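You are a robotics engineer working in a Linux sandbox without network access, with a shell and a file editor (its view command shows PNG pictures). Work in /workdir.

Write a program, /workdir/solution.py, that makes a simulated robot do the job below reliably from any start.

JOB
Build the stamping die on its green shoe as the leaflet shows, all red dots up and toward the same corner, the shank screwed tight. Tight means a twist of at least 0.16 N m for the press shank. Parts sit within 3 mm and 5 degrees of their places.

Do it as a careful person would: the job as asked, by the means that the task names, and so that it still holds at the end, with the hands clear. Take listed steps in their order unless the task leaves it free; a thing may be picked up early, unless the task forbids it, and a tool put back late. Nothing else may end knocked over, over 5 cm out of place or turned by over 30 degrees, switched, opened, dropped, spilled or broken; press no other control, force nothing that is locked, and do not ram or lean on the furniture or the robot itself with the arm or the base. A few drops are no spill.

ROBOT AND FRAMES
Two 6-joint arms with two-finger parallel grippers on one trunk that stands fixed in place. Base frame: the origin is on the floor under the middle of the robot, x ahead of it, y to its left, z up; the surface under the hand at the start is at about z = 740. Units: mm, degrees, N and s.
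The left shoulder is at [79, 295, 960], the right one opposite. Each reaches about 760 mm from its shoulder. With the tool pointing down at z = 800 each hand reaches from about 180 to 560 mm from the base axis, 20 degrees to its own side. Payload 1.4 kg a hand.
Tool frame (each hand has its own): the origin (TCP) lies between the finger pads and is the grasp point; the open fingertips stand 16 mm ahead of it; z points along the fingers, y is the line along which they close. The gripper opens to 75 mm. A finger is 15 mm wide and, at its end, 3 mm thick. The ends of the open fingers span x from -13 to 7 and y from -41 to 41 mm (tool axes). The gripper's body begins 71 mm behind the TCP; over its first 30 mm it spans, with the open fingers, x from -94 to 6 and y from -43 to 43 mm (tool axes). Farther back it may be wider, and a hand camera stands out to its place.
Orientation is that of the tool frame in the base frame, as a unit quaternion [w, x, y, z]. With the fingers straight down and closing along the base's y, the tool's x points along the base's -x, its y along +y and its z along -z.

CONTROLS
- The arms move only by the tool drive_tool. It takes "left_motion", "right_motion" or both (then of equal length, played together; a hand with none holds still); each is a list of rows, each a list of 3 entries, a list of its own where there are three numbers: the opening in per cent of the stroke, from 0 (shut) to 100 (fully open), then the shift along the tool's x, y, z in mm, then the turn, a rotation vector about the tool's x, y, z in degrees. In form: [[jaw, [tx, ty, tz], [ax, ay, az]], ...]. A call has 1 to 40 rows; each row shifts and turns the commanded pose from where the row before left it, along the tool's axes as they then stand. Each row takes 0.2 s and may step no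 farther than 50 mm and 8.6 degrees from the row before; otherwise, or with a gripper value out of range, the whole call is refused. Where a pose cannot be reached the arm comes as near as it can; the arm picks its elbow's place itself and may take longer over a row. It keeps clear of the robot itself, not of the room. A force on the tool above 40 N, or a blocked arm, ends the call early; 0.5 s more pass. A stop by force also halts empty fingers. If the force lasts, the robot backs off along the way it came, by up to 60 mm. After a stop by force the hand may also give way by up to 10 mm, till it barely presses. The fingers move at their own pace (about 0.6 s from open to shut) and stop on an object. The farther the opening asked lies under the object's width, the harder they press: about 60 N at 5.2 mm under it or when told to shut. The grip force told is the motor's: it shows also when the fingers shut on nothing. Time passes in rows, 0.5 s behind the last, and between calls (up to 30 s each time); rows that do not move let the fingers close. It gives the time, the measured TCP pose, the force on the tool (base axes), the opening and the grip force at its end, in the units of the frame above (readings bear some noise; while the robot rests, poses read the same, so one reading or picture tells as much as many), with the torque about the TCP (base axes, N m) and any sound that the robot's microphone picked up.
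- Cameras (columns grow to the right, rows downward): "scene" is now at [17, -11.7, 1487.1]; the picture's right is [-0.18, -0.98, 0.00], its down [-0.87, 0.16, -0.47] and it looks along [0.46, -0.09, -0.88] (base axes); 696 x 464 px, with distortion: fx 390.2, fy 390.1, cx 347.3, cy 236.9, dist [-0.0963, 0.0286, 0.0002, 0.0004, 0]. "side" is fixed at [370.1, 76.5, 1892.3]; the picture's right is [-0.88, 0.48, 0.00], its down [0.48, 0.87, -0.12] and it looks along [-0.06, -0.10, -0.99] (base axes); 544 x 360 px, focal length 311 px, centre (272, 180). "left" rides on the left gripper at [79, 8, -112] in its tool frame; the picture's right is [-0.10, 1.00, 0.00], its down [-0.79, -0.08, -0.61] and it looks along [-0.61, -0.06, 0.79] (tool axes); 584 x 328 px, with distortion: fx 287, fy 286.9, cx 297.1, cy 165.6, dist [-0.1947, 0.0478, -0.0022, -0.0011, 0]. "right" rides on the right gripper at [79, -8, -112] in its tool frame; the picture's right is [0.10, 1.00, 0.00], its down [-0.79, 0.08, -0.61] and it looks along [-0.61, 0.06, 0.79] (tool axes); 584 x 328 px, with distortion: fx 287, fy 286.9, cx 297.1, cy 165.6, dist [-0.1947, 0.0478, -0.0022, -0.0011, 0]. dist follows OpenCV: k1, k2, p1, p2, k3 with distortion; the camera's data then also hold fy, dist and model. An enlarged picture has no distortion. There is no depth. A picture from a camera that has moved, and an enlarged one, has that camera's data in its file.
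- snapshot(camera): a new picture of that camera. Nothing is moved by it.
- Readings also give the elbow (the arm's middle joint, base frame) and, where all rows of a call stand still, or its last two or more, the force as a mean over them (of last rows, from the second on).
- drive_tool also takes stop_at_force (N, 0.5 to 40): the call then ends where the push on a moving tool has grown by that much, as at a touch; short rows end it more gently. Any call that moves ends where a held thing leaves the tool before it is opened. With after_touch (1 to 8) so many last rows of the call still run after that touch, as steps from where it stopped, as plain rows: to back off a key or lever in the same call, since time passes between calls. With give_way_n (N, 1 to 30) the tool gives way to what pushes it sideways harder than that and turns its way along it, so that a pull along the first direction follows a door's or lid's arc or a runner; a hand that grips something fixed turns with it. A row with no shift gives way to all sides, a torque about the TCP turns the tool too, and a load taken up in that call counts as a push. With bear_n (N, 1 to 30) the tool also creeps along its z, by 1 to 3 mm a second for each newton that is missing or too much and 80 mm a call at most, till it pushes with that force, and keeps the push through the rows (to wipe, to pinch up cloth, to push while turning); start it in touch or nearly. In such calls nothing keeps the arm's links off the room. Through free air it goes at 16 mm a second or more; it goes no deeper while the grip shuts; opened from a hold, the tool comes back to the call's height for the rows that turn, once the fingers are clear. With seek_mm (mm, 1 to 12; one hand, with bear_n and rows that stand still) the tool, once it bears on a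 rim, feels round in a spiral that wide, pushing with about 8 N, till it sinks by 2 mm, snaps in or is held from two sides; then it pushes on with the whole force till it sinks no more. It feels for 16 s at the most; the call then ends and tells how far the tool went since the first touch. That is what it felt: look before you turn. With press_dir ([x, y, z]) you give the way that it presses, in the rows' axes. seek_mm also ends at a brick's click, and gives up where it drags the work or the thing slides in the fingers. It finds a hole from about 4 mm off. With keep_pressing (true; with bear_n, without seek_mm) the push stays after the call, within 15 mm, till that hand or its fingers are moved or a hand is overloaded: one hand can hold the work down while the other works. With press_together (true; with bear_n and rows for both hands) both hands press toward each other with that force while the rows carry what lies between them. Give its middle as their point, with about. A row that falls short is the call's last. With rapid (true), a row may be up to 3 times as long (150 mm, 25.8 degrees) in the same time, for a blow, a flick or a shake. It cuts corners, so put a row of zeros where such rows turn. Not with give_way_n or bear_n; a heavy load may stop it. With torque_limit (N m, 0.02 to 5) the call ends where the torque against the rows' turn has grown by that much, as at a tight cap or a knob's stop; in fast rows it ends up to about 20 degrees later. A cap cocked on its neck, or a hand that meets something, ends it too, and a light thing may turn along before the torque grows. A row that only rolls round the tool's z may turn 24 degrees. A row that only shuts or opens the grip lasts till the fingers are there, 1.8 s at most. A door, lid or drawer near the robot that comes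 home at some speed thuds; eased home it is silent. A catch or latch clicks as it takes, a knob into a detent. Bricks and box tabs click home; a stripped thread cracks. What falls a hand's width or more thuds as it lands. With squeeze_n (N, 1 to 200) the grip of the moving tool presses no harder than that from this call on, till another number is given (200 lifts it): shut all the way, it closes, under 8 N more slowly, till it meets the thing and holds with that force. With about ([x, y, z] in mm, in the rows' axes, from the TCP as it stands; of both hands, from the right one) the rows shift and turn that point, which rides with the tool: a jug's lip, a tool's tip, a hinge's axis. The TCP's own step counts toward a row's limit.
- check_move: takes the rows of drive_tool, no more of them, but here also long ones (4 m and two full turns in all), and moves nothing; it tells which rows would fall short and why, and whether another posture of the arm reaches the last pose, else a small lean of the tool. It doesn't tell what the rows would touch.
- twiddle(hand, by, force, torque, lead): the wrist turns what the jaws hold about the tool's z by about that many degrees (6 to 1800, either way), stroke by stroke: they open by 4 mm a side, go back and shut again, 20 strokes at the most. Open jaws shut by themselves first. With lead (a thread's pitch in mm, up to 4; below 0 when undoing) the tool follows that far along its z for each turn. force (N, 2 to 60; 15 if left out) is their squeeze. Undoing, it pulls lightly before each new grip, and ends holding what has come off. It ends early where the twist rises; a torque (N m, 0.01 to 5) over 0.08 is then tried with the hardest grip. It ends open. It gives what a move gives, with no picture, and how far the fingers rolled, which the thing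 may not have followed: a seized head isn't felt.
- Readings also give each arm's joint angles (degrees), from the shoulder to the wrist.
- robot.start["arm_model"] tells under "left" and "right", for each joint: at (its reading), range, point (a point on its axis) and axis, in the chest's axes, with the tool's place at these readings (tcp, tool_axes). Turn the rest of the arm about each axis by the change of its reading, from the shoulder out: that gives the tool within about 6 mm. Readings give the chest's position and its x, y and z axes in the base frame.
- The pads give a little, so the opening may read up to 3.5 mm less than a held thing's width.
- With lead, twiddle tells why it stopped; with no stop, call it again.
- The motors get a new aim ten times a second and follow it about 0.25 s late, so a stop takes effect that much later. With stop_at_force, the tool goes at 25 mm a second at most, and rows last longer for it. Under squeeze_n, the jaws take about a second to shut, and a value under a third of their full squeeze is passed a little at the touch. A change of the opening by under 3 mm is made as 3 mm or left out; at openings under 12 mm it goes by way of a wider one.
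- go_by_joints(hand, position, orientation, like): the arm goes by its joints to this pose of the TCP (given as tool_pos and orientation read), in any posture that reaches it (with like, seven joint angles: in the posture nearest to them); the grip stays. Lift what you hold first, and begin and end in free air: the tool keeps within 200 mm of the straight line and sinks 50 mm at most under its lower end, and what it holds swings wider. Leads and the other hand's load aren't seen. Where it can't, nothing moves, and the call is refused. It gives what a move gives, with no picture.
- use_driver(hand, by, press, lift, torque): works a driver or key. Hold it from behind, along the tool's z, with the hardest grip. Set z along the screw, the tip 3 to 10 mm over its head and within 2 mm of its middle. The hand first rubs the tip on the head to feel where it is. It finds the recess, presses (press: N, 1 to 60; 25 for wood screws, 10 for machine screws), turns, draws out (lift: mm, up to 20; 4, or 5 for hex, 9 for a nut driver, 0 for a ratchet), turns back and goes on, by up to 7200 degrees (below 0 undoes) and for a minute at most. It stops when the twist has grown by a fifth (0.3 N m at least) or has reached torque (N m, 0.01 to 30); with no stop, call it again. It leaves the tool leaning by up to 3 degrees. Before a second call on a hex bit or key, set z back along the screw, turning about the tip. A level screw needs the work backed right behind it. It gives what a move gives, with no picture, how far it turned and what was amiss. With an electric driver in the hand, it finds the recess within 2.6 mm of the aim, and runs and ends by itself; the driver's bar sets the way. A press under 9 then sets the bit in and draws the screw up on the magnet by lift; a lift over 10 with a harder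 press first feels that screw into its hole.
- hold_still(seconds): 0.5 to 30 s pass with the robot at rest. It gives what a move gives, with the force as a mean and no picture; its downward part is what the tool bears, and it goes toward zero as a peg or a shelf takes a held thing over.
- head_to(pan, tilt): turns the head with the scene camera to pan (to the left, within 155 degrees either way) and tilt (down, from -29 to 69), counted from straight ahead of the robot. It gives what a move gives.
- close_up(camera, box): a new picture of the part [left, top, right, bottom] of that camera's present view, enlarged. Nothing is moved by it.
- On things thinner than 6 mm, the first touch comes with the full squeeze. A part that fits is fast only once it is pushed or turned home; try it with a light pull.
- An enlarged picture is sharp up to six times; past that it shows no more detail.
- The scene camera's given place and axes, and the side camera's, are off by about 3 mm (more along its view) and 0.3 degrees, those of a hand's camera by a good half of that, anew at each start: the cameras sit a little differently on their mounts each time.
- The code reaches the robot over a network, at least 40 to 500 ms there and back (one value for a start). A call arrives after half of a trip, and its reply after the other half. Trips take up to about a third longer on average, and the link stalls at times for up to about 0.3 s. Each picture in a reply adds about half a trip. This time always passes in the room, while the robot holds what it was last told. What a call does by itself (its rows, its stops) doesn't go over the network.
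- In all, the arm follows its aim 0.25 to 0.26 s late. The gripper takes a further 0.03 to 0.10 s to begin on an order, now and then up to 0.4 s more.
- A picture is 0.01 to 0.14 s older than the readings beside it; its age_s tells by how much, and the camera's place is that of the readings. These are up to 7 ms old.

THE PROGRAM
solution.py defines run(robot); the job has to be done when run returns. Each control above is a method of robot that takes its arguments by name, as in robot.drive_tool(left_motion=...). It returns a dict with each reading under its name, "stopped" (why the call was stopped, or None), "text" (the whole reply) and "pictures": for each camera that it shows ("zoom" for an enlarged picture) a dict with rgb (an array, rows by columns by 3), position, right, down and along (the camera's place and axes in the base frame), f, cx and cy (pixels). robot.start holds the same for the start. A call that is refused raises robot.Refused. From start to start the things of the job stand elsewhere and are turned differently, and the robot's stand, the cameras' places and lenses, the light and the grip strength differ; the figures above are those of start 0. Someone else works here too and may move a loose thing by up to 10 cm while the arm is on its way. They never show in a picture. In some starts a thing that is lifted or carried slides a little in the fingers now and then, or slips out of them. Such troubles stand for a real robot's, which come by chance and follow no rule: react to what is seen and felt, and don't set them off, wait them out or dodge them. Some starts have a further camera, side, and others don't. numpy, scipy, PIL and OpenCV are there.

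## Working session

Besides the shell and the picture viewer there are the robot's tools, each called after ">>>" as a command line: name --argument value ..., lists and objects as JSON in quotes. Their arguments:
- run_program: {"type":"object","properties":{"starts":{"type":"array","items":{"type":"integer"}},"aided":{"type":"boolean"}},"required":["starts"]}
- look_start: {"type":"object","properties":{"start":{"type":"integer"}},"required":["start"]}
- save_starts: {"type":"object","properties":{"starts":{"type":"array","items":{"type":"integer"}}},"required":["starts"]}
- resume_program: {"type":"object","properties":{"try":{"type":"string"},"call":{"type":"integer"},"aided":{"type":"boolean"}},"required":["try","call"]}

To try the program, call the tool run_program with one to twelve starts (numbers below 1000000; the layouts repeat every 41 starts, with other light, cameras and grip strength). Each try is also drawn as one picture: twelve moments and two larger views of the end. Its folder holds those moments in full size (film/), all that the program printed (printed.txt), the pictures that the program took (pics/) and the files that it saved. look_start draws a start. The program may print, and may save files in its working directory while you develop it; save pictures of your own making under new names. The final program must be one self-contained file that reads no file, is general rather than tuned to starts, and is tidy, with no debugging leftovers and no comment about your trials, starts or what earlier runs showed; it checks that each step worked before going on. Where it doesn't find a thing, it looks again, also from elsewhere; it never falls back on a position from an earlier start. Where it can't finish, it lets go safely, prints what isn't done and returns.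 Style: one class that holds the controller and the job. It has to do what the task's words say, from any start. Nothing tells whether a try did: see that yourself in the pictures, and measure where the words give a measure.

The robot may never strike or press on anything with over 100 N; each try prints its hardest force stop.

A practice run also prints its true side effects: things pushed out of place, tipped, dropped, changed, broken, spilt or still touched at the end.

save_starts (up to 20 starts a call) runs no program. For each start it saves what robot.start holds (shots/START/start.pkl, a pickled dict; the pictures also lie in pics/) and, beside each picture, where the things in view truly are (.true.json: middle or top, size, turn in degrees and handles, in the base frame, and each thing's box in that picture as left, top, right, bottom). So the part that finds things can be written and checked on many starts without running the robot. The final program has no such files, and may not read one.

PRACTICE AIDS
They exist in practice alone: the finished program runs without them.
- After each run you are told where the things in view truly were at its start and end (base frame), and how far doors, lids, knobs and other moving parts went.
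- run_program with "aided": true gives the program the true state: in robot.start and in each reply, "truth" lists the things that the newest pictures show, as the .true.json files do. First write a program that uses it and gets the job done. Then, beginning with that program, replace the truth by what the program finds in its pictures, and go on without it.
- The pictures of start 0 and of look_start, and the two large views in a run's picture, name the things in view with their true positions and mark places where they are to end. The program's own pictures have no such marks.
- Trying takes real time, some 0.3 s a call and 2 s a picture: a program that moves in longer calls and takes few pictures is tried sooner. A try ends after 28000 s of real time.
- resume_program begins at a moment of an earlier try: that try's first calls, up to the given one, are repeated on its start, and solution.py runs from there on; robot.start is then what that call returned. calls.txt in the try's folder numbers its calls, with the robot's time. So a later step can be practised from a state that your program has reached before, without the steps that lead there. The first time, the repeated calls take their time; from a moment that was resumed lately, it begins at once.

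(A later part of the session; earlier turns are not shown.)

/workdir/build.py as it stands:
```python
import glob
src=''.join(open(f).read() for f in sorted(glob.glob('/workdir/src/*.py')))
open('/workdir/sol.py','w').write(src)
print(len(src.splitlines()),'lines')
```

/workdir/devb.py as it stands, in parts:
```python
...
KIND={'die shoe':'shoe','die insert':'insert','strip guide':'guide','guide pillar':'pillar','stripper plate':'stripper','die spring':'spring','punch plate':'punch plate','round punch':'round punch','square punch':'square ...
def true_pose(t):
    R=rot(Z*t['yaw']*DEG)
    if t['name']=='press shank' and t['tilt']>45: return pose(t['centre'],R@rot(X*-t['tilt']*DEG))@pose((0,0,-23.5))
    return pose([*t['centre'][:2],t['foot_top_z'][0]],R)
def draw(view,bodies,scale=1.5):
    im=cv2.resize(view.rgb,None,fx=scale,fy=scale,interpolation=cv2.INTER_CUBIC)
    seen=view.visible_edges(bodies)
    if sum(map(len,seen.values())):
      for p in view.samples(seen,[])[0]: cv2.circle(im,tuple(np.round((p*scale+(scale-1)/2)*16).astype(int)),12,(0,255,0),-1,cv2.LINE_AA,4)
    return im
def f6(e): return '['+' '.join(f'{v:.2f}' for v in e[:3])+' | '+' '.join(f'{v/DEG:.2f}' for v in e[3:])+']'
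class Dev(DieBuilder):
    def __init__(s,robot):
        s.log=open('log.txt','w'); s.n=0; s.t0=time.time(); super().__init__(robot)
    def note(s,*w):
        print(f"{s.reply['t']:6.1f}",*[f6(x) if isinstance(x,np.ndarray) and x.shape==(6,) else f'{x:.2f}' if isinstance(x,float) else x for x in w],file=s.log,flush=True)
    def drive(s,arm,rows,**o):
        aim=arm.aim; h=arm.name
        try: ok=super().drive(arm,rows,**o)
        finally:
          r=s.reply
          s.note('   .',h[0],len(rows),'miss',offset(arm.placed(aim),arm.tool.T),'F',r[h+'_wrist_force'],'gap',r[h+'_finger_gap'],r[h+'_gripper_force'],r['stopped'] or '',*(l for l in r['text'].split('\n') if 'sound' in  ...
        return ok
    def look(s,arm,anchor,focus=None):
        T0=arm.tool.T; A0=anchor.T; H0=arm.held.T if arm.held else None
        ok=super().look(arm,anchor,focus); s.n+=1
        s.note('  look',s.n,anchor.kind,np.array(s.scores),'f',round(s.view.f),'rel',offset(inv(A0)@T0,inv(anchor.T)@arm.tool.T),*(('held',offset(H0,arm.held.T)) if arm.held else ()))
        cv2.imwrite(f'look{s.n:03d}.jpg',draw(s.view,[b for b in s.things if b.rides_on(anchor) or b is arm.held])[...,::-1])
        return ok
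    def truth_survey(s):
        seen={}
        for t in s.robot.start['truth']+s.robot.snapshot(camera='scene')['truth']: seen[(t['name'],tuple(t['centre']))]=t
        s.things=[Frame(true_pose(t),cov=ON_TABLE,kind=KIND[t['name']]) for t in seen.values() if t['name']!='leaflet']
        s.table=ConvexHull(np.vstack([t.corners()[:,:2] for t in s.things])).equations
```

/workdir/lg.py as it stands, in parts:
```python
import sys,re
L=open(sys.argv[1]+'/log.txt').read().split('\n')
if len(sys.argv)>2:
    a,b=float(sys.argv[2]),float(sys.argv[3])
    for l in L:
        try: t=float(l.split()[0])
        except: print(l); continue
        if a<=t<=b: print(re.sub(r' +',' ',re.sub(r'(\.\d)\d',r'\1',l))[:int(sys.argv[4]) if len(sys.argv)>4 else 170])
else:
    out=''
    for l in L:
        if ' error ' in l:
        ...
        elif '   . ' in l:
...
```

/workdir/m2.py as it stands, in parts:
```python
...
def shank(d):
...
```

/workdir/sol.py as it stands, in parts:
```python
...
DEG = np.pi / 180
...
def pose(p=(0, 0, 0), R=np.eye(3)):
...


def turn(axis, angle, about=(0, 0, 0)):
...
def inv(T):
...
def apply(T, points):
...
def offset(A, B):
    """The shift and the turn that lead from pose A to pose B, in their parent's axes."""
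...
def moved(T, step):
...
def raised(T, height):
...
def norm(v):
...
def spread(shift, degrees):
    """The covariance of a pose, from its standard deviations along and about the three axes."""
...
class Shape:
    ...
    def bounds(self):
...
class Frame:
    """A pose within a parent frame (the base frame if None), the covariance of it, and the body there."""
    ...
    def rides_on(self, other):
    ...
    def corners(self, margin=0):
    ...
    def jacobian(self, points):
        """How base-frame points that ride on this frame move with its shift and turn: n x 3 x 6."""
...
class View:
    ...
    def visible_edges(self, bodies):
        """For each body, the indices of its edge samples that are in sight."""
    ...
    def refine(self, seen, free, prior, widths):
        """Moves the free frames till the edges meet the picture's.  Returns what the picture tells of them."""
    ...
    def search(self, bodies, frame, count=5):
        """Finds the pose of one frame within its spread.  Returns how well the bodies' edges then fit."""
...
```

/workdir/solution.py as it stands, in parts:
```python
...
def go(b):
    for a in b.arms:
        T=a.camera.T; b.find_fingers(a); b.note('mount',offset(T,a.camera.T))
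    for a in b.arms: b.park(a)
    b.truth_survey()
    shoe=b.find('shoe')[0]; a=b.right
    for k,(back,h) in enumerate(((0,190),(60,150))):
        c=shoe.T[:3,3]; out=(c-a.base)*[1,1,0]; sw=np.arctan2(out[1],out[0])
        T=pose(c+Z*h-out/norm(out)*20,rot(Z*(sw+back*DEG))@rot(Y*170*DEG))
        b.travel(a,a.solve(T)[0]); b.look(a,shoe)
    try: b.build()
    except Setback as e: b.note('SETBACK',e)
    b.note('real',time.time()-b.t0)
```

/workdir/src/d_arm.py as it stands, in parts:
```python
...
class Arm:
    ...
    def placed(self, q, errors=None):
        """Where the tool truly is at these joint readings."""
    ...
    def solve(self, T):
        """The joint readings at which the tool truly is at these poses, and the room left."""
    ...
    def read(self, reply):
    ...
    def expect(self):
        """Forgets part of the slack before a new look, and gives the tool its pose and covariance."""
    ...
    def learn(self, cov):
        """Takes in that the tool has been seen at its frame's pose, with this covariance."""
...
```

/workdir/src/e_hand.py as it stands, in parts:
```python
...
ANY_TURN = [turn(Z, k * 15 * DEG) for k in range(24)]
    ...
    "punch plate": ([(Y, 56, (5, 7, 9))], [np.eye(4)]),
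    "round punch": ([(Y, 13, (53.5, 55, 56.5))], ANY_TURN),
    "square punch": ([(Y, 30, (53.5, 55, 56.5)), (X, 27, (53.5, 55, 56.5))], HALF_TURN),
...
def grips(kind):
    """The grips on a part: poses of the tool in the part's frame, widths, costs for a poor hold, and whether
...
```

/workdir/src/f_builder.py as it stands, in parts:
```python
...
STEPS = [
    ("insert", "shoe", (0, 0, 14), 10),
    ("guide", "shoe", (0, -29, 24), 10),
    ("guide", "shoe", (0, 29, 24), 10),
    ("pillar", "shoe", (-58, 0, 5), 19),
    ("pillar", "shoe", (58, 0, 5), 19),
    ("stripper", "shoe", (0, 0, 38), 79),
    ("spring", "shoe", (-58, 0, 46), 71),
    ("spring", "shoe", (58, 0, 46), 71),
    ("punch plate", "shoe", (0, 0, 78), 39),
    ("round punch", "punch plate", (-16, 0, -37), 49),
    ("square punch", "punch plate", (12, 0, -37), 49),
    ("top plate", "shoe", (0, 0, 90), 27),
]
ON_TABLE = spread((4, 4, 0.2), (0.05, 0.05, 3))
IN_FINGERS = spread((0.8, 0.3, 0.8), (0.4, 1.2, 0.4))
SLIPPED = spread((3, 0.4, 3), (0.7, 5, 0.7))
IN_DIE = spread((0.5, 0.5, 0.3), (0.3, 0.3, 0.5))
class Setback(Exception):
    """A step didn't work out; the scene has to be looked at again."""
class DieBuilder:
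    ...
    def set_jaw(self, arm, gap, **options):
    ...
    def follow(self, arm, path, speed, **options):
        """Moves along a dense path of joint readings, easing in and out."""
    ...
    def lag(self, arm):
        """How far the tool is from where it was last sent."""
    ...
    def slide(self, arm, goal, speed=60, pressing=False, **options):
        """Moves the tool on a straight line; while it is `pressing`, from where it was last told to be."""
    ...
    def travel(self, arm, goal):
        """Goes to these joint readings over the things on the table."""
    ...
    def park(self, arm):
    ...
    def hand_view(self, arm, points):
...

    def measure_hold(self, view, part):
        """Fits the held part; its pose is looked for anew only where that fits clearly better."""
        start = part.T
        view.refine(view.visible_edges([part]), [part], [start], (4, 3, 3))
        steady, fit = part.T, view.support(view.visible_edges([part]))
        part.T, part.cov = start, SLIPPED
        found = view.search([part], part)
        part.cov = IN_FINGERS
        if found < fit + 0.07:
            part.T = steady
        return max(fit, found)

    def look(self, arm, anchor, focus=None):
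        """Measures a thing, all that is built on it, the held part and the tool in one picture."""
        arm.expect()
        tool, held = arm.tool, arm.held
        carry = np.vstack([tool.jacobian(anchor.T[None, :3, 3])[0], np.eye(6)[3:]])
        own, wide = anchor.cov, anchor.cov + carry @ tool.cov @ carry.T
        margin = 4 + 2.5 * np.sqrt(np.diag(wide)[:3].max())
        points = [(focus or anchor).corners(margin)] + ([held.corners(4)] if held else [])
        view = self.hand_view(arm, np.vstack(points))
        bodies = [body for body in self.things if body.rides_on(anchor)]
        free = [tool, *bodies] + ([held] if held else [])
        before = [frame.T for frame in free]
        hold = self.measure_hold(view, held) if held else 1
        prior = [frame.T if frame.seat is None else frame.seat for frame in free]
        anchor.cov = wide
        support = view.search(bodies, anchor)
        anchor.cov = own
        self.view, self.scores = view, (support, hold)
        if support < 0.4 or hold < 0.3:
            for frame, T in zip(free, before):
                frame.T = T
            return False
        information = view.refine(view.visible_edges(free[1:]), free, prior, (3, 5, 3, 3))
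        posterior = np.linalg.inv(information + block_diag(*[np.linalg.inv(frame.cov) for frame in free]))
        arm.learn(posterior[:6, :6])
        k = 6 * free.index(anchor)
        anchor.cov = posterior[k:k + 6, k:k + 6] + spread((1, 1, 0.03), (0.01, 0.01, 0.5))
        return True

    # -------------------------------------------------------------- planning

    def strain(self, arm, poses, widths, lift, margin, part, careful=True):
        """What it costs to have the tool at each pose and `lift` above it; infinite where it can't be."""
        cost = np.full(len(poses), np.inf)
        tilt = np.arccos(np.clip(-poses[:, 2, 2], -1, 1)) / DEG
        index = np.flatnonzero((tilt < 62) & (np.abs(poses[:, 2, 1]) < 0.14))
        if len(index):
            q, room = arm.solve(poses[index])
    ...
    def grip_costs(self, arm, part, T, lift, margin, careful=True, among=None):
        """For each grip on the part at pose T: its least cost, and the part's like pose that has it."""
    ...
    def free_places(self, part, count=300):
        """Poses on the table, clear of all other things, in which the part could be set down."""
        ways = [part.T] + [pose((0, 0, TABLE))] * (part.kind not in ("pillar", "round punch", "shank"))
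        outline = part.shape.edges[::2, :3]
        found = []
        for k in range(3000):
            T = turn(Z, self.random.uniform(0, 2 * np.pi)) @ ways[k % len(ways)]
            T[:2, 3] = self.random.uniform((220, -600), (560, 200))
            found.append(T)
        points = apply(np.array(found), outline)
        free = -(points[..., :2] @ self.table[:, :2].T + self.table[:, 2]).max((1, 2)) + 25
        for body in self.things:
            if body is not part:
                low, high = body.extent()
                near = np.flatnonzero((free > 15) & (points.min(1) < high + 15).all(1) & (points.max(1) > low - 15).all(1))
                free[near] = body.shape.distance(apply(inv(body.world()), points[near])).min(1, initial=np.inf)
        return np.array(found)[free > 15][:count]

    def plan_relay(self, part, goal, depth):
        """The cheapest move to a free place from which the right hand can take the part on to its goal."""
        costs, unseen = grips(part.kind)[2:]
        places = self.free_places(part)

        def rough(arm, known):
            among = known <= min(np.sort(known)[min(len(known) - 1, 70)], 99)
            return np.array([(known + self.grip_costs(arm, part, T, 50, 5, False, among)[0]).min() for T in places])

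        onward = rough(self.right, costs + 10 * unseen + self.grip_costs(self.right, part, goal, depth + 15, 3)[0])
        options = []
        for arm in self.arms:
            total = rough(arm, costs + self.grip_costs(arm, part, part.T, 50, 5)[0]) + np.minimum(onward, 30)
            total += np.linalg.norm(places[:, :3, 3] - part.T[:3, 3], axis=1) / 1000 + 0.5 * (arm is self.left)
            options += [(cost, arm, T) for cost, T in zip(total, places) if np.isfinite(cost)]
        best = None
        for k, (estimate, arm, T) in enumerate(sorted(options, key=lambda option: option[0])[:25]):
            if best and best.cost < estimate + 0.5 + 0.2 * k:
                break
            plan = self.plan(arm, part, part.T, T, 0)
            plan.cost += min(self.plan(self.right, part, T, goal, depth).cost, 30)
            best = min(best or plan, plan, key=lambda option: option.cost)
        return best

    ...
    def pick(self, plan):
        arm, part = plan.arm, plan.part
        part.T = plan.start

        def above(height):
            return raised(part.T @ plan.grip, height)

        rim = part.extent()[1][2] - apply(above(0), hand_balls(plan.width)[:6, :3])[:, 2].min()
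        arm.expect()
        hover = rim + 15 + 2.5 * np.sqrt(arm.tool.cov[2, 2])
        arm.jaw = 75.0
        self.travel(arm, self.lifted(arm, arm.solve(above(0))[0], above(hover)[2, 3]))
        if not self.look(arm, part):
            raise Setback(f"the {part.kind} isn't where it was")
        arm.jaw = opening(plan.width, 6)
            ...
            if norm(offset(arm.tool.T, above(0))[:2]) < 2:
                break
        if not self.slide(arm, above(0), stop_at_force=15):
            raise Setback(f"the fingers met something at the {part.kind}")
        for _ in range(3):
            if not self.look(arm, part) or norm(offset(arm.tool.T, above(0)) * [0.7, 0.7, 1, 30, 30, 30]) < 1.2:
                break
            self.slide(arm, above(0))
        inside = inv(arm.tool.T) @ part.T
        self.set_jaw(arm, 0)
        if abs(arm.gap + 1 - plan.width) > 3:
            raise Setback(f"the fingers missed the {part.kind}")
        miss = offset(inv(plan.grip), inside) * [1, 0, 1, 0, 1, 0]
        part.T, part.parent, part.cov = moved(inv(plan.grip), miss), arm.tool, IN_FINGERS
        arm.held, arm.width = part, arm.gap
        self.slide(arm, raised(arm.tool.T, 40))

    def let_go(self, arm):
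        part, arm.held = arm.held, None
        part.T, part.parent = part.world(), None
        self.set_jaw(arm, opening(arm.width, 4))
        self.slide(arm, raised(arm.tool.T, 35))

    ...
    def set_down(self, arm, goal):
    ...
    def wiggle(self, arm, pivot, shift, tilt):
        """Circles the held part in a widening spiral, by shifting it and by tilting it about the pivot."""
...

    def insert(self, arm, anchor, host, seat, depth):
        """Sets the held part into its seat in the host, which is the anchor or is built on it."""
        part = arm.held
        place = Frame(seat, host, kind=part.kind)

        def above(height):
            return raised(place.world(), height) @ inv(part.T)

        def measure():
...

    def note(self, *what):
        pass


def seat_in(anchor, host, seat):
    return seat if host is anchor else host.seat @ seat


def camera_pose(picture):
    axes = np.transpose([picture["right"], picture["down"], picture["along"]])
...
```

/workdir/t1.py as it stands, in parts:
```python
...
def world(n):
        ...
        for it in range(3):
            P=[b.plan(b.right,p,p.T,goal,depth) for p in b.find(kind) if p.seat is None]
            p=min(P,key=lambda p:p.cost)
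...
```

View /workdir/v/a.png

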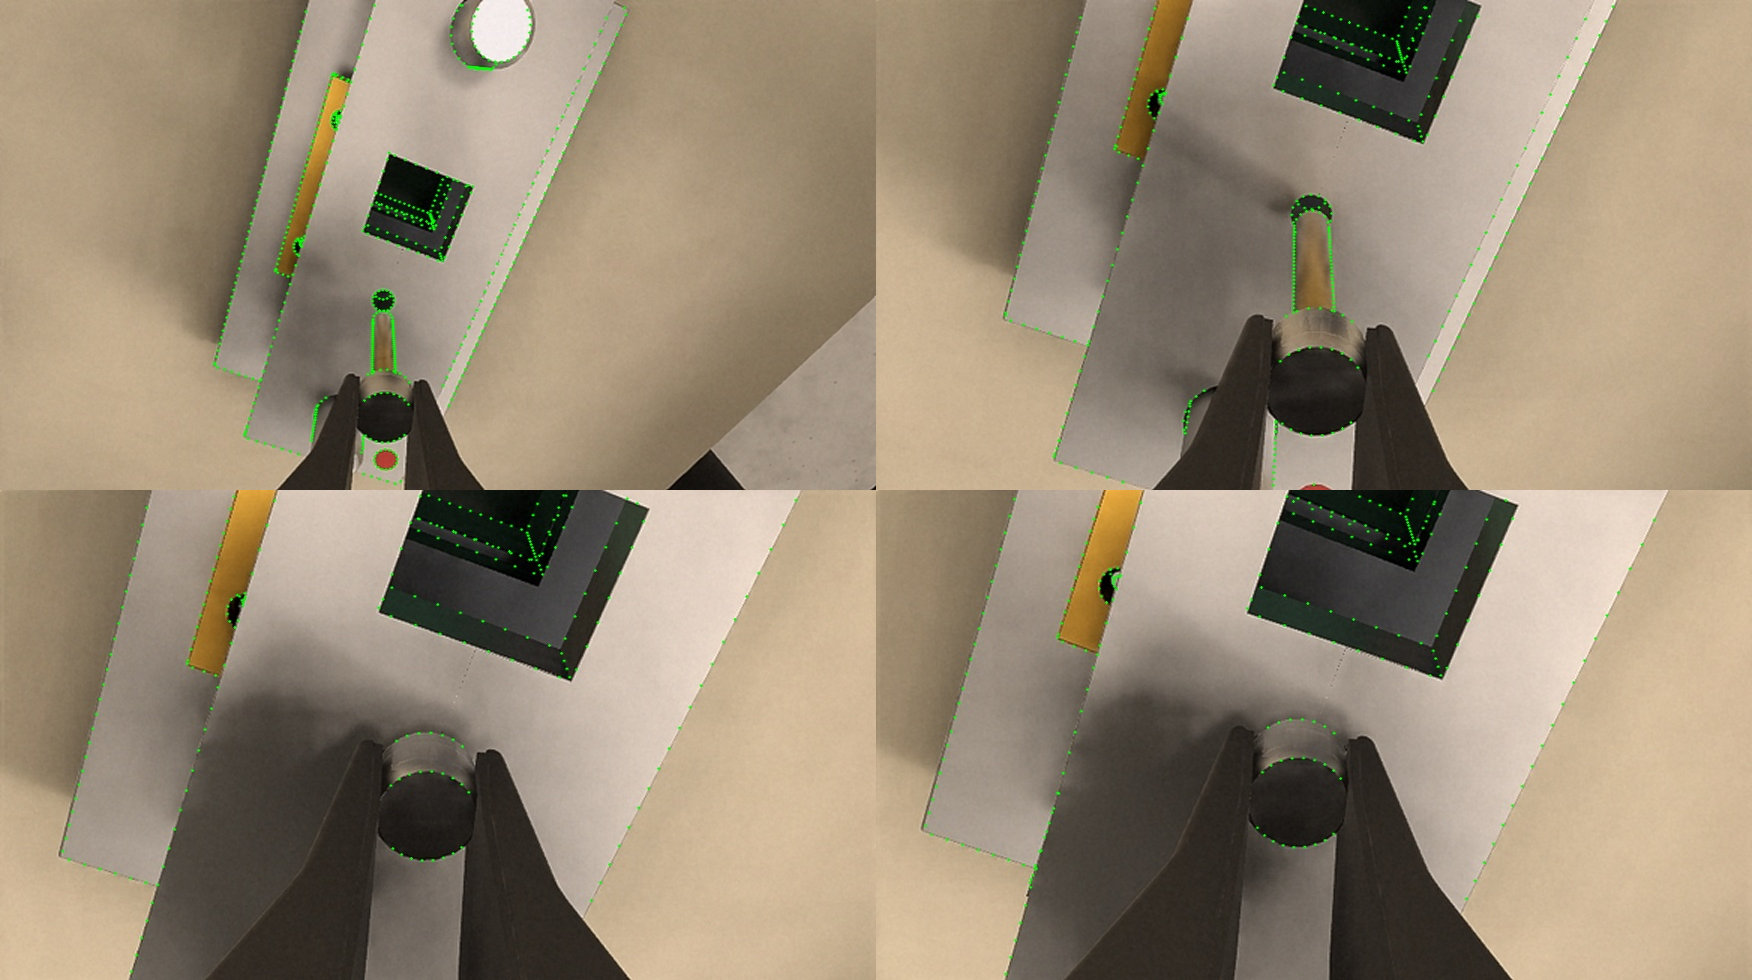

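```bash
cd /workdir
python3 - <<'E'
s=open('src/f_builder.py').read()
s=s.replace('''(-58, 0, 5), 19)''','''(-58, 0, 6), 18)''').replace('''(58, 0, 5), 19)''','''(58, 0, 6), 18)''')
s=s.replace('38), 79)','38), 80)').replace('46), 71)','46), 72)').replace('78), 39)','78), 40)').replace('90), 27)','90), 28)')
s=s.replace('''    ("top plate", "shoe", (0, 0, 90), 28),
''','''    ("top plate", "shoe", (0, 0, 90), 28),
    ("shank", "top plate", (0, 0, 11), 7),
''')
a=s.index("    def measure_hold("); b=s.index("    # -------------------------------------------------------------- planning")
s=s[:a]+'''    def measure_hold(self, view, part):
        """Fits the held part.  Its size tells little of its distance, so that rests on how it was gripped."""
        view.refine(view.visible_edges([part]), [part], [part.seat], (4, 3, 3))
        steady, fit = part.T, view.support(view.visible_edges([part]))
        part.T, part.cov = part.seat, SLIPPED
        found = view.search([part], part)
        if found < fit + 0.07:
            part.T, part.cov = steady, IN_FINGERS
        information = view.refine(view.visible_edges([part]), [part], [part.seat], (3,))
        low, high = part.shape.bounds()
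        ray = apply(part.T, (low + high) / 2) - view.camera.T[:3, 3]
        doubt = np.r_[ray * 0.25 / (high - low)[:2].max(), 0, 0, 0]
        keep = np.linalg.inv(np.eye(6) + information @ np.outer(doubt, doubt))
        pull = np.linalg.solve(part.cov, offset(part.seat, part.T))
        part.T = moved(part.T, np.linalg.solve(keep @ information + np.linalg.inv(part.cov), keep @ pull - pull))
        change = offset(part.seat, part.T)
        if change @ np.linalg.solve(IN_FINGERS, change) > 16:
            part.seat = part.T
        part.cov = IN_FINGERS
        return max(fit, found)

    def look(self, arm, subject, focus=None):
        """Measures a thing with all that it stands in or on, the held part and the tool in one picture."""
        arm.expect()
        tool, held, anchor = arm.tool, arm.held, subject.parent or subject
        carry = np.vstack([tool.jacobian(anchor.T[None, :3, 3])[0], np.eye(6)[3:]])
        own, wide = anchor.cov, anchor.cov + carry @ tool.cov @ carry.T
        margin = 4 + 2.5 * np.sqrt(np.diag(wide)[:3].max()) + 15 * (anchor is not subject)
        points = [(focus or subject).corners(margin)] + ([held.corners(4)] if held else [])
        view = self.hand_view(arm, np.vstack(points))
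        bodies = [body for body in self.things if body.rides_on(anchor)]
        free = [tool, *bodies]
        before = [frame.T for frame in free]
        hold = self.measure_hold(view, held) if held else 1
        prior = [frame.T if frame.seat is None else frame.seat for frame in free]
        anchor.cov = wide
        support = view.search(bodies, anchor)
        anchor.cov = own
        self.view, self.scores = view, (support, hold)
        if support < 0.4 or hold < 0.3:
            for frame, T in zip(free, before):
                frame.T = T
            return False
        if anchor is not subject:
            view.search([subject], subject, 3)
        information = view.refine(view.visible_edges(bodies), free, prior, (3, 5, 3, 3))
        posterior = np.linalg.inv(information + block_diag(*[np.linalg.inv(frame.cov) for frame in free]))
        arm.learn(posterior[:6, :6])
        k = 6 * free.index(anchor)
        anchor.cov = posterior[k:k + 6, k:k + 6] + spread((1, 1, 0.03), (0.01, 0.01, 0.5))
        return True

'''+s[b:]
s=s.replace("ways = [part.T] +","ways = [part.world()] +")
s=s.replace("self.grip_costs(arm, part, part.T, 50, 5)","self.grip_costs(arm, part, part.world(), 50, 5)")
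s=s.replace("places[:, :3, 3] - part.T[:3, 3]","places[:, :3, 3] - part.world()[:3, 3]")
s=s.replace("self.plan(arm, part, part.T, T, 0)","self.plan(arm, part, part.world(), T, 0)")
s=s.replace('''        part.T = plan.start

        def above(height):
            return raised(part.T @ plan.grip, height)
''','''        alike = inv(part.world()) @ plan.start
        part.T, part.seat = part.T @ alike, None if part.seat is None else part.seat @ alike

        def above(height):
            return raised(part.world() @ plan.grip, height)
''')
s=s.replace('''        inside = inv(arm.tool.T) @ part.T
        self.set_jaw(arm, 0)
''','''        self.set_jaw(arm, 0)
''')
s=s.replace('''        miss = offset(inv(plan.grip), inside) * [1, 0, 1, 0, 1, 0]
        part.T, part.parent, part.cov = moved(inv(plan.grip), miss), arm.tool, IN_FINGERS
        arm.held, arm.width = part, arm.gap
''','''        miss = offset(inv(plan.grip), inv(arm.tool.T) @ part.world()) * [1, 0, 1, 0, 1, 0]
        part.T = part.seat = moved(inv(plan.grip), miss)
        part.parent, part.cov, arm.held, arm.width = arm.tool, IN_FINGERS, part, arm.gap
''')
s=s.replace("part.T, part.parent = part.world(), None\n","part.T, part.parent, part.seat = part.world(), None, None\n")
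a=s.index("    def insert(self"); b=s.index("    def note(self, *what):")
s=s[:a]+'''    def misfit(self, arm, part, place):
        """Looks at a part and its place; returns the shift and the turn from that place to the part."""
        host = place.parent
        subject = host if part is arm.held else part
        if not (self.look(arm, subject, place) or self.look(arm, host.parent or host)):
            raise Setback(f"the seat of the {part.kind} can't be made out")
        error = offset(place.world(), part.world())
        self.note("error", error)
        return error

    def over(self, arm, place, height):
        """The pose of the tool that has the held part this high over its place."""
        return raised(place.world(), height) @ inv(arm.held.T)

    def enter(self, arm, place, depth):
        """Lines the held part up over its place and starts it in."""
        part = arm.held
        for _ in range(5):
            for _ in range(4):
                self.slide(arm, self.over(arm, place, depth + 3))
                error = self.misfit(arm, part, place)
                if norm(error[:2]) < 1.0 and norm(error[3:]) < 1.0 * DEG:
                    break
            self.slide(arm, self.over(arm, place, depth - 4), 20)
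            if self.lag(arm)[2] > 1.6:
                self.wiggle(arm, place.world()[:3, 3], 2.2, 0)
            if self.lag(arm)[2] < 1.6 or self.misfit(arm, part, place)[2] < depth - 1.2:
                return
            self.slide(arm, raised(arm.placed(arm.aim), 8), pressing=True)
        raise Setback(f"the {part.kind} doesn't go in")

    def insert(self, arm, place, depth):
        """Sets the held part into its place and sees that it stays there."""
        part, host, last = arm.held, place.parent, np.inf
        self.travel(arm, arm.solve(self.over(arm, place, depth + 15))[0])
        self.look(arm, host.parent or host)
        self.enter(arm, place, depth)
        for _ in range(8):
            self.slide(arm, self.over(arm, place, -3), 40, pressing=True, stop_at_force=9)
            height = self.misfit(arm, part, place)[2]
            if height < 2.5:
                break
            if height > depth - 2:
                self.slide(arm, raised(arm.placed(arm.aim), 8), pressing=True)
                self.enter(arm, place, depth)
            elif height > last - 1.5:
                self.wiggle(arm, place.world()[:3, 3] + Z * (depth - 5), 0.5, 2)
            last = height
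        else:
            raise Setback(f"the {part.kind} doesn't go down")
        self.let_go(arm)
        self.settle(arm, part, place)

    def settle(self, arm, part, place):
        host = place.parent
        part.parent = host.parent or host
        part.T = part.seat = inv(part.parent.T) @ place.world()
        part.cov = spread((0.5, 0.5, 3), (1.5, 1.5, 1))
        error = self.misfit(arm, part, place)
        part.cov = IN_DIE
        return error

    def find(self, kind):
        return [thing for thing in self.things if thing.kind == kind]

    def bring(self, kind, host, seat, depth):
        """Takes a loose part of this kind to its seat, by way of a free place on the table if need be."""
        for _ in range(3):
            goal = host.world() @ seat
            loose = [part for part in self.find(kind) if part.parent is not self.shoe]
            plan = min((self.plan(self.right, part, part.world(), goal, depth) for part in loose), key=lambda p: p.cost)
            relay = self.plan_relay(plan.part, goal, depth) if plan.cost > 3 else None
            self.note("plan", kind, plan.cost, relay and (relay.cost, relay.arm.name, relay.goal[:3, 3]))
            if relay and relay.cost + 1.5 < plan.cost:
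                self.make_way(relay.arm)
                self.pick(relay)
                self.set_down(relay.arm, relay.goal)
            elif np.isfinite(plan.cost):
                place = Frame(inv(host.world()) @ plan.goal, host, kind=kind)
                self.make_way(self.right)
                self.pick(plan)
                return self.insert(self.right, place, depth)
        raise Setback(f"the {kind} can't be reached")

    def make_way(self, arm):
        for other in self.arms:
            if other is not arm:
                self.park(other)

    # -------------------------------------------------------------- screwing

    def plan_stroke(self, shank, T, pick=False):
        """The grip for the longest easy clockwise stroke on the shank at pose T, and where the stroke begins."""
        arm = self.right
        holds, widths, costs, unseen = grips("shank")
        alike = T @ np.array(ANY_TURN)
        poses = (alike[None] @ holds[:, None]).reshape(-1, 4, 4)
        strain = self.strain(arm, poses, np.full(len(poses), 24), 22, 5, shank).reshape(len(holds), -1)
        picking, starts = self.grip_costs(arm, shank, shank.world(), 50, 5)
        options = []
        for count in range(3, 13):
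            worst = np.max([np.roll(strain, k, 1) for k in range(count + 1)], 0)
            total = worst + (costs + pick * 10 * unseen + (picking if pick else 0))[:, None] + 14 / count
            k, first = np.unravel_index(np.argmin(total), total.shape)
            options.append(SimpleNamespace(cost=total[k, first], arm=arm, part=shank, grip=holds[k], width=24,
                                           start=starts[k], goal=alike[first], sweep=count * 15 * DEG))
        return min(options, key=lambda option: option.cost)

    def swing(self, arm, axis, angle, sink=0, pressing=False, **options):
        """Turns the tool about an upright axis."""
        T = arm.placed(arm.aim if pressing else arm.q)
        poses = [raised(turn(Z, s * angle, axis) @ T, -s * sink) for s in np.linspace(0, 1, 40)]
        return self.follow(arm, arm.solve(np.array(poses))[0], 100, **options)

    def build(self):
        self.shoe = self.find("shoe")[0]
        for kind, aim, place, depth in STEPS[:-1]:
            self.bring(kind, self.find(aim)[0], pose(place), depth)

'''+s[b:]
s=s.replace('''def seat_in(anchor, host, seat):
    return seat if host is anchor else host.seat @ seat


''','')
open('src/f_builder.py','w').write(s)
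s=open('src/e_hand.py').read()
s=s.replace("(53.5, 55, 56.5)","(55, 56.5)")
open('src/e_hand.py','w').write(s)

s=open('devb.py').read()
a=s.index("class Dev(")
s=s[:a]+'''class Proxy:
    def __init__(s,robot,n=0): s.r=robot; s.calls=n; s.start=robot.start; s.Refused=robot.Refused
    def __getattr__(s,k):
        f=getattr(s.r,k)
        def g(**kw): s.calls+=1; return f(**kw)
        return g
class Dev(DieBuilder):
    def __init__(s,robot,resume=None):
        if resume:
            s.__dict__.update(pickle.load(open('/workdir/runs/'+resume,'rb'))); s.robot=Proxy(robot,s.calls)
        else: s.n=0; super().__init__(Proxy(robot))
        s.log=open('log.txt','w'); s.t0=time.time()
    def state(s): return {k:v for k,v in s.__dict__.items() if k not in('robot','log','view')}
    def mark(s,name):
        s.calls=s.robot.calls; pickle.dump(s.state(),open(f'state{s.calls}.pkl','wb')); s.note('MARK',name,s.calls)
    def note(s,*w):
        print(f"{s.reply['t']:6.1f}",*[f6(x) if isinstance(x,np.ndarray) and x.shape==(6,) else f'{x:.2f}' if isinstance(x,float) else x for x in w],file=s.log,flush=True)
    def drive(s,arm,rows,**o):
        aim=arm.aim; h=arm.name
        try: return super().drive(arm,rows,**o)
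        finally:
            r=s.reply
            s.note('   .',h[0],len(rows),'miss',offset(arm.placed(aim),arm.tool.T),'F',r[h+'_wrist_force'],'Tz',r[h+'_wrist_torque'][2],'gap',r[h+'_finger_gap'],r[h+'_gripper_force'],r['stopped'] or '',*(l for l in r['text'].split('\\n') if 'sound' in l or 'hear' in l or 'out of reach' in l))
    def look(s,arm,subject,focus=None):
        anchor=subject.parent or subject
        T0=arm.tool.T; A0=anchor.T; H0=arm.held.seat if arm.held else None
        before=pickle.dumps((s.things,s.arms,arm,subject,focus))
        ok=super().look(arm,subject,focus); s.n+=1; v=s.view
        pickle.dump((before,dict(rgb=v.rgb,f=v.f,cx=v.centre[0],cy=v.centre[1])),open(f'look{s.n:03d}.pkl','wb'))
        s.note('  look',s.n,subject.kind,np.array(s.scores),'f',round(s.view.f),'rel',offset(inv(A0)@T0,inv(anchor.T)@arm.tool.T),*(('held',offset(H0,arm.held.T)) if arm.held else ()))
        cv2.imwrite(f'look{s.n:03d}.jpg',draw(s.view,[b for b in s.things if b.rides_on(anchor) or b is arm.held])[...,::-1])
        return ok
    def bring(s,kind,*a):
        s.mark(kind); return super().bring(kind,*a)
    def truth_survey(s):
        seen={}
        for t in s.robot.start['truth']+s.robot.snapshot(camera='scene')['truth']: seen[(t['name'],tuple(t['centre']))]=t
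        s.things=[Frame(true_pose(t),cov=ON_TABLE,kind=KIND[t['name']]) for t in seen.values() if t['name']!='leaflet']
        s.table=ConvexHull(np.vstack([t.corners()[:,:2] for t in s.things])).equations
        for t in s.find('pillar')+s.find('round punch'):
            t.parent=s.find('block')[0]; t.T=t.seat=inv(t.parent.T)@t.T; t.cov=spread((1,1,.1),(.5,.5,1))
'''
open('devb.py','w').write(s)
s=open('solution.py').read()
s=s.replace("    try: b.build()\n","    try:\n        b.build(); b.bring('shank',b.find('rest')[0],pose((0,0,3)),7); b.mark('screw')\n")
open('solution.py','w').write(s)
E
python3 build.py; sed -i 's/if p.seat is None\]/if p.parent is not shoe]/; s/STEPS+\[/STEPS[:-1]+[/' t1.py; python3 t1.py 10
```

```text
1177 lines
10 0.7/0 0.6/8 0.6/0 0.3/0 0.3/0 2.3/23 0.3/0 0.3/0 2.0/23 1.3/8 0.7/0 L1.0>0.3/0 3.9/52 6s
```

>>> run_program --starts '[10,7,18]' --aided true

```text
start 10: the program ran to its end; ended at 506 s after 297 calls; force stops 0; side effects: none; picture: runs/012_start10/film.png
truly, at the start (base frame, mm): die shoe middle [387.0, -126.0, 756.0], turned -75.0 degrees; die insert middle [259.0, -221.0, 750.0], turned -174.0 degrees; guide pillar middle [506.0, -324.0, 802.0], turned -90.0 degrees; strip guide middle [502.0, -111.0, 747.0], turned 49.0 degrees; die spring middle [432.0, -286.0, 756.0], turned 64.0 degrees; guide pillar middle [506.0, -374.0, 802.0], turned -90.0 degrees; strip guide middle [387.0, 12.0, 747.0], turned 160.0 degrees; die spring middle [263.0, -343.0, 756.0], turned -23.0 degrees; stripper plate middle [293.0, 174.0, 744.0], turned -62.0 degrees; punch plate middle [417.0, 131.0, 746.0], turned 77.0 degrees; round punch middle [506.0, -424.0, 775.0], turned -90.0 degrees; square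 punch middle [517.0, -196.0, 769.0], turned 84.0 degrees; top plate middle [542.0, 75.0, 749.0], turned 90.0 degrees; press shank middle [350.0, -310.0, 753.0], turned 91.0 degrees; shank rest middle [380.0, -440.0, 745.0], turned -90.0 degrees; tool block middle [506.0, -399.0, 755.0], turned -90.0 degrees
truly, at the end (base frame, mm): die shoe middle [387.0, -126.0, 756.0], turned -75.0 degrees; die insert middle [387.0, -127.0, 764.0], turned -75.0 degrees; guide pillar middle [371.0, -70.0, 802.0], turned 135.0 degrees; strip guide middle [359.0, -134.0, 771.0], turned 105.0 degrees; die spring middle [372.0, -70.0, 802.0], turned -117.0 degrees; guide pillar middle [402.0, -182.0, 802.0], turned -75.0 degrees; strip guide middle [414.0, -118.0, 771.0], turned 105.0 degrees; die spring middle [403.0, -182.0, 802.0], turned -134.0 degrees; stripper plate middle [387.0, -126.0, 782.0], turned -75.0 degrees; punch plate middle [387.0, -126.0, 824.0], turned -75.0 degrees; round punch middle [383.0, -111.0, 810.0], turned 135.0 degrees; square punch middle [390.0, -138.0, 810.0], turned 105.0 degrees; top plate middle [387.0, -126.0, 839.0], turned 105.0 degrees; press shank middle [350.0, -310.0, 753.0], turned 91.0 degrees; shank rest middle [380.0, -440.0, 745.0], turned -90.0 degrees; tool block middle [506.0, -399.0, 755.0], turned -90.0 degrees

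start 7: the program ran to its end; ended at 195 s after 130 calls; force stops 0; side effects: none; picture: runs/012_start7/film.png
truly, at the start (base frame, mm): die shoe middle [353.0, -205.0, 756.0], turned -87.0 degrees; die insert middle [246.0, -172.0, 750.0], turned 166.0 degrees; guide pillar middle [495.0, -390.0, 802.0], turned -92.0 degrees; strip guide middle [450.0, -130.0, 747.0], turned -64.0 degrees; die spring middle [340.0, -643.0, 756.0], turned -123.0 degrees; guide pillar middle [494.0, -440.0, 802.0], turned -92.0 degrees; strip guide middle [218.0, -76.0, 747.0], turned -177.0 degrees; die spring middle [380.0, -329.0, 756.0], turned -9.0 degrees; stripper plate middle [247.0, 102.0, 744.0], turned 101.0 degrees; punch plate middle [361.0, 111.0, 746.0], turned -89.0 degrees; round punch middle [492.0, -490.0, 775.0], turned -92.0 degrees; square punch middle [502.0, -239.0, 769.0], turned -53.0 degrees; top plate middle [472.0, 17.0, 749.0], turned -105.0 degrees; press shank middle [317.0, -352.0, 753.0], turned -84.0 degrees; tool block middle [493.0, -465.0, 755.0], turned -92.0 degrees; shank rest middle [330.0, -540.0, 745.0], turned -90.0 degrees
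truly, at the end (base frame, mm): die shoe middle [353.0, -205.0, 756.0], turned -87.0 degrees; die insert middle [353.0, -206.0, 764.0], turned -87.0 degrees; guide pillar middle [350.0, -148.0, 802.0], turned -132.0 degrees; strip guide middle [324.0, -207.0, 771.0], turned -87.0 degrees; die spring middle [340.0, -643.0, 756.0], turned -123.0 degrees; guide pillar middle [355.0, -264.0, 802.0], turned -87.0 degrees; strip guide middle [381.0, -204.0, 771.0], turned -87.0 degrees; die spring middle [380.0, -329.0, 756.0], turned -9.0 degrees; stripper plate middle [247.0, 102.0, 744.0], turned 101.0 degrees; punch plate middle [361.0, 111.0, 746.0], turned -89.0 degrees; round punch middle [492.0, -490.0, 775.0], turned -92.0 degrees; square punch middle [502.0, -239.0, 769.0], turned -53.0 degrees; top plate middle [472.0, 17.0, 749.0], turned -105.0 degrees; press shank middle [317.0, -352.0, 753.0], turned -84.0 degrees

start 18: the program ran to its end; ended at 35 s after 14 calls; force stops 0; side effects: none; picture: runs/012_start18/film.png
truly, at the start (base frame, mm): die shoe middle [397.0, -183.0, 756.0], turned 16.0 degrees; die insert middle [491.0, 164.0, 750.0], turned 136.0 degrees; guide pillar middle [459.0, -438.0, 802.0], turned -82.0 degrees; strip guide middle [262.0, -328.0, 747.0], turned 142.0 degrees; die spring middle [548.0, -286.0, 756.0], turned -155.0 degrees; guide pillar middle [466.0, -488.0, 802.0], turned -82.0 degrees; strip guide middle [397.0, -339.0, 747.0], turned 77.0 degrees; die spring middle [304.0, -464.0, 756.0], turned 2.0 degrees; stripper plate middle [308.0, 26.0, 744.0], turned -102.0 degrees; punch plate middle [450.0, -9.0, 746.0], turned -93.0 degrees; round punch middle [473.0, -537.0, 775.0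], turned -82.0 degrees; square punch middle [591.0, -392.0, 769.0], turned 4.0 degrees; top plate middle [553.0, -76.0, 749.0], turned 80.0 degrees; press shank middle [336.0, -383.0, 753.0], turned 47.0 degrees; shank rest middle [380.0, -540.0, 745.0], turned -90.0 degrees; tool block middle [470.0, -512.0, 755.0], turned -82.0 degrees
truly, at the end (base frame, mm): die shoe middle [397.0, -183.0, 756.0], turned 16.0 degrees; die insert middle [578.0, 191.0, 750.0], turned 131.0 degrees; guide pillar middle [459.0, -438.0, 802.0], turned -82.0 degrees; strip guide middle [262.0, -328.0, 747.0], turned 142.0 degrees; die spring middle [548.0, -286.0, 756.0], turned -155.0 degrees; guide pillar middle [466.0, -488.0, 802.0], turned -82.0 degrees; strip guide middle [397.0, -339.0, 747.0], turned 77.0 degrees; die spring middle [304.0, -464.0, 756.0], turned 2.0 degrees; stripper plate middle [308.0, 26.0, 744.0], turned -102.0 degrees; punch plate middle [450.0, -9.0, 746.0], turned -93.0 degrees; round punch middle [473.0, -537.0, 775.0], turned -82.0 degrees; square punch middle [591.0, -392.0, 769.0], turned 4.0 degrees; top plate middle [553.0, -76.0, 749.0], turned 80.0 degrees; press shank middle [336.0, -383.0, 753.0], turned 47.0 degrees; shank rest middle [380.0, -540.0, 745.0], turned -90.0 degrees; leaflet middle [753.0, -181.0, 873.0], turned -96.0 degrees
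```

```bash
cd /workdir && ls && wc -l src/*.py devb.py && cat solution.py
```

```text
__pycache__
build.py
c1.py
c2.py
c3.py
c4.py
cal.pkl
dev.py
devb.py
kin.py
lg.py
m1.py
m2.py
m3.py
meas.py
mont.py
off.py
pics
runs
shots
sol.py
solution.py
src
start0
t1.py
t2.py
tools_list.py
v
vis.py
   72 src/a_geometry.py
  197 src/b_shapes.py
  194 src/c_sight.py
  106 src/d_arm.py
   82 src/e_hand.py
  526 src/f_builder.py
   59 devb.py
 1236 total
import sys
sys.path.insert(0,'/workdir')
from devb import *
def run(robot):
    b=Dev(robot)
    try: go(b)
    except Exception: b.note(traceback.format_exc()); print('EXC')
def go(b):
    for a in b.arms:
        T=a.camera.T; b.find_fingers(a); b.note('mount',offset(T,a.camera.T))
    for a in b.arms: b.park(a)
    b.truth_survey()
    shoe=b.find('shoe')[0]; a=b.right
    for k,(back,h) in enumerate(((0,190),(60,150))):
        c=shoe.T[:3,3]; out=(c-a.base)*[1,1,0]; sw=np.arctan2(out[1],out[0])
        T=pose(c+Z*h-out/norm(out)*20,rot(Z*(sw+back*DEG))@rot(Y*170*DEG))
        b.travel(a,a.solve(T)[0]); b.look(a,shoe)
    try:
        b.build(); b.bring('shank',b.find('rest')[0],pose((0,0,3)),7); b.mark('screw')
    except Setback as e: b.note('SETBACK',e)
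    b.note('real',time.time()-b.t0)
```

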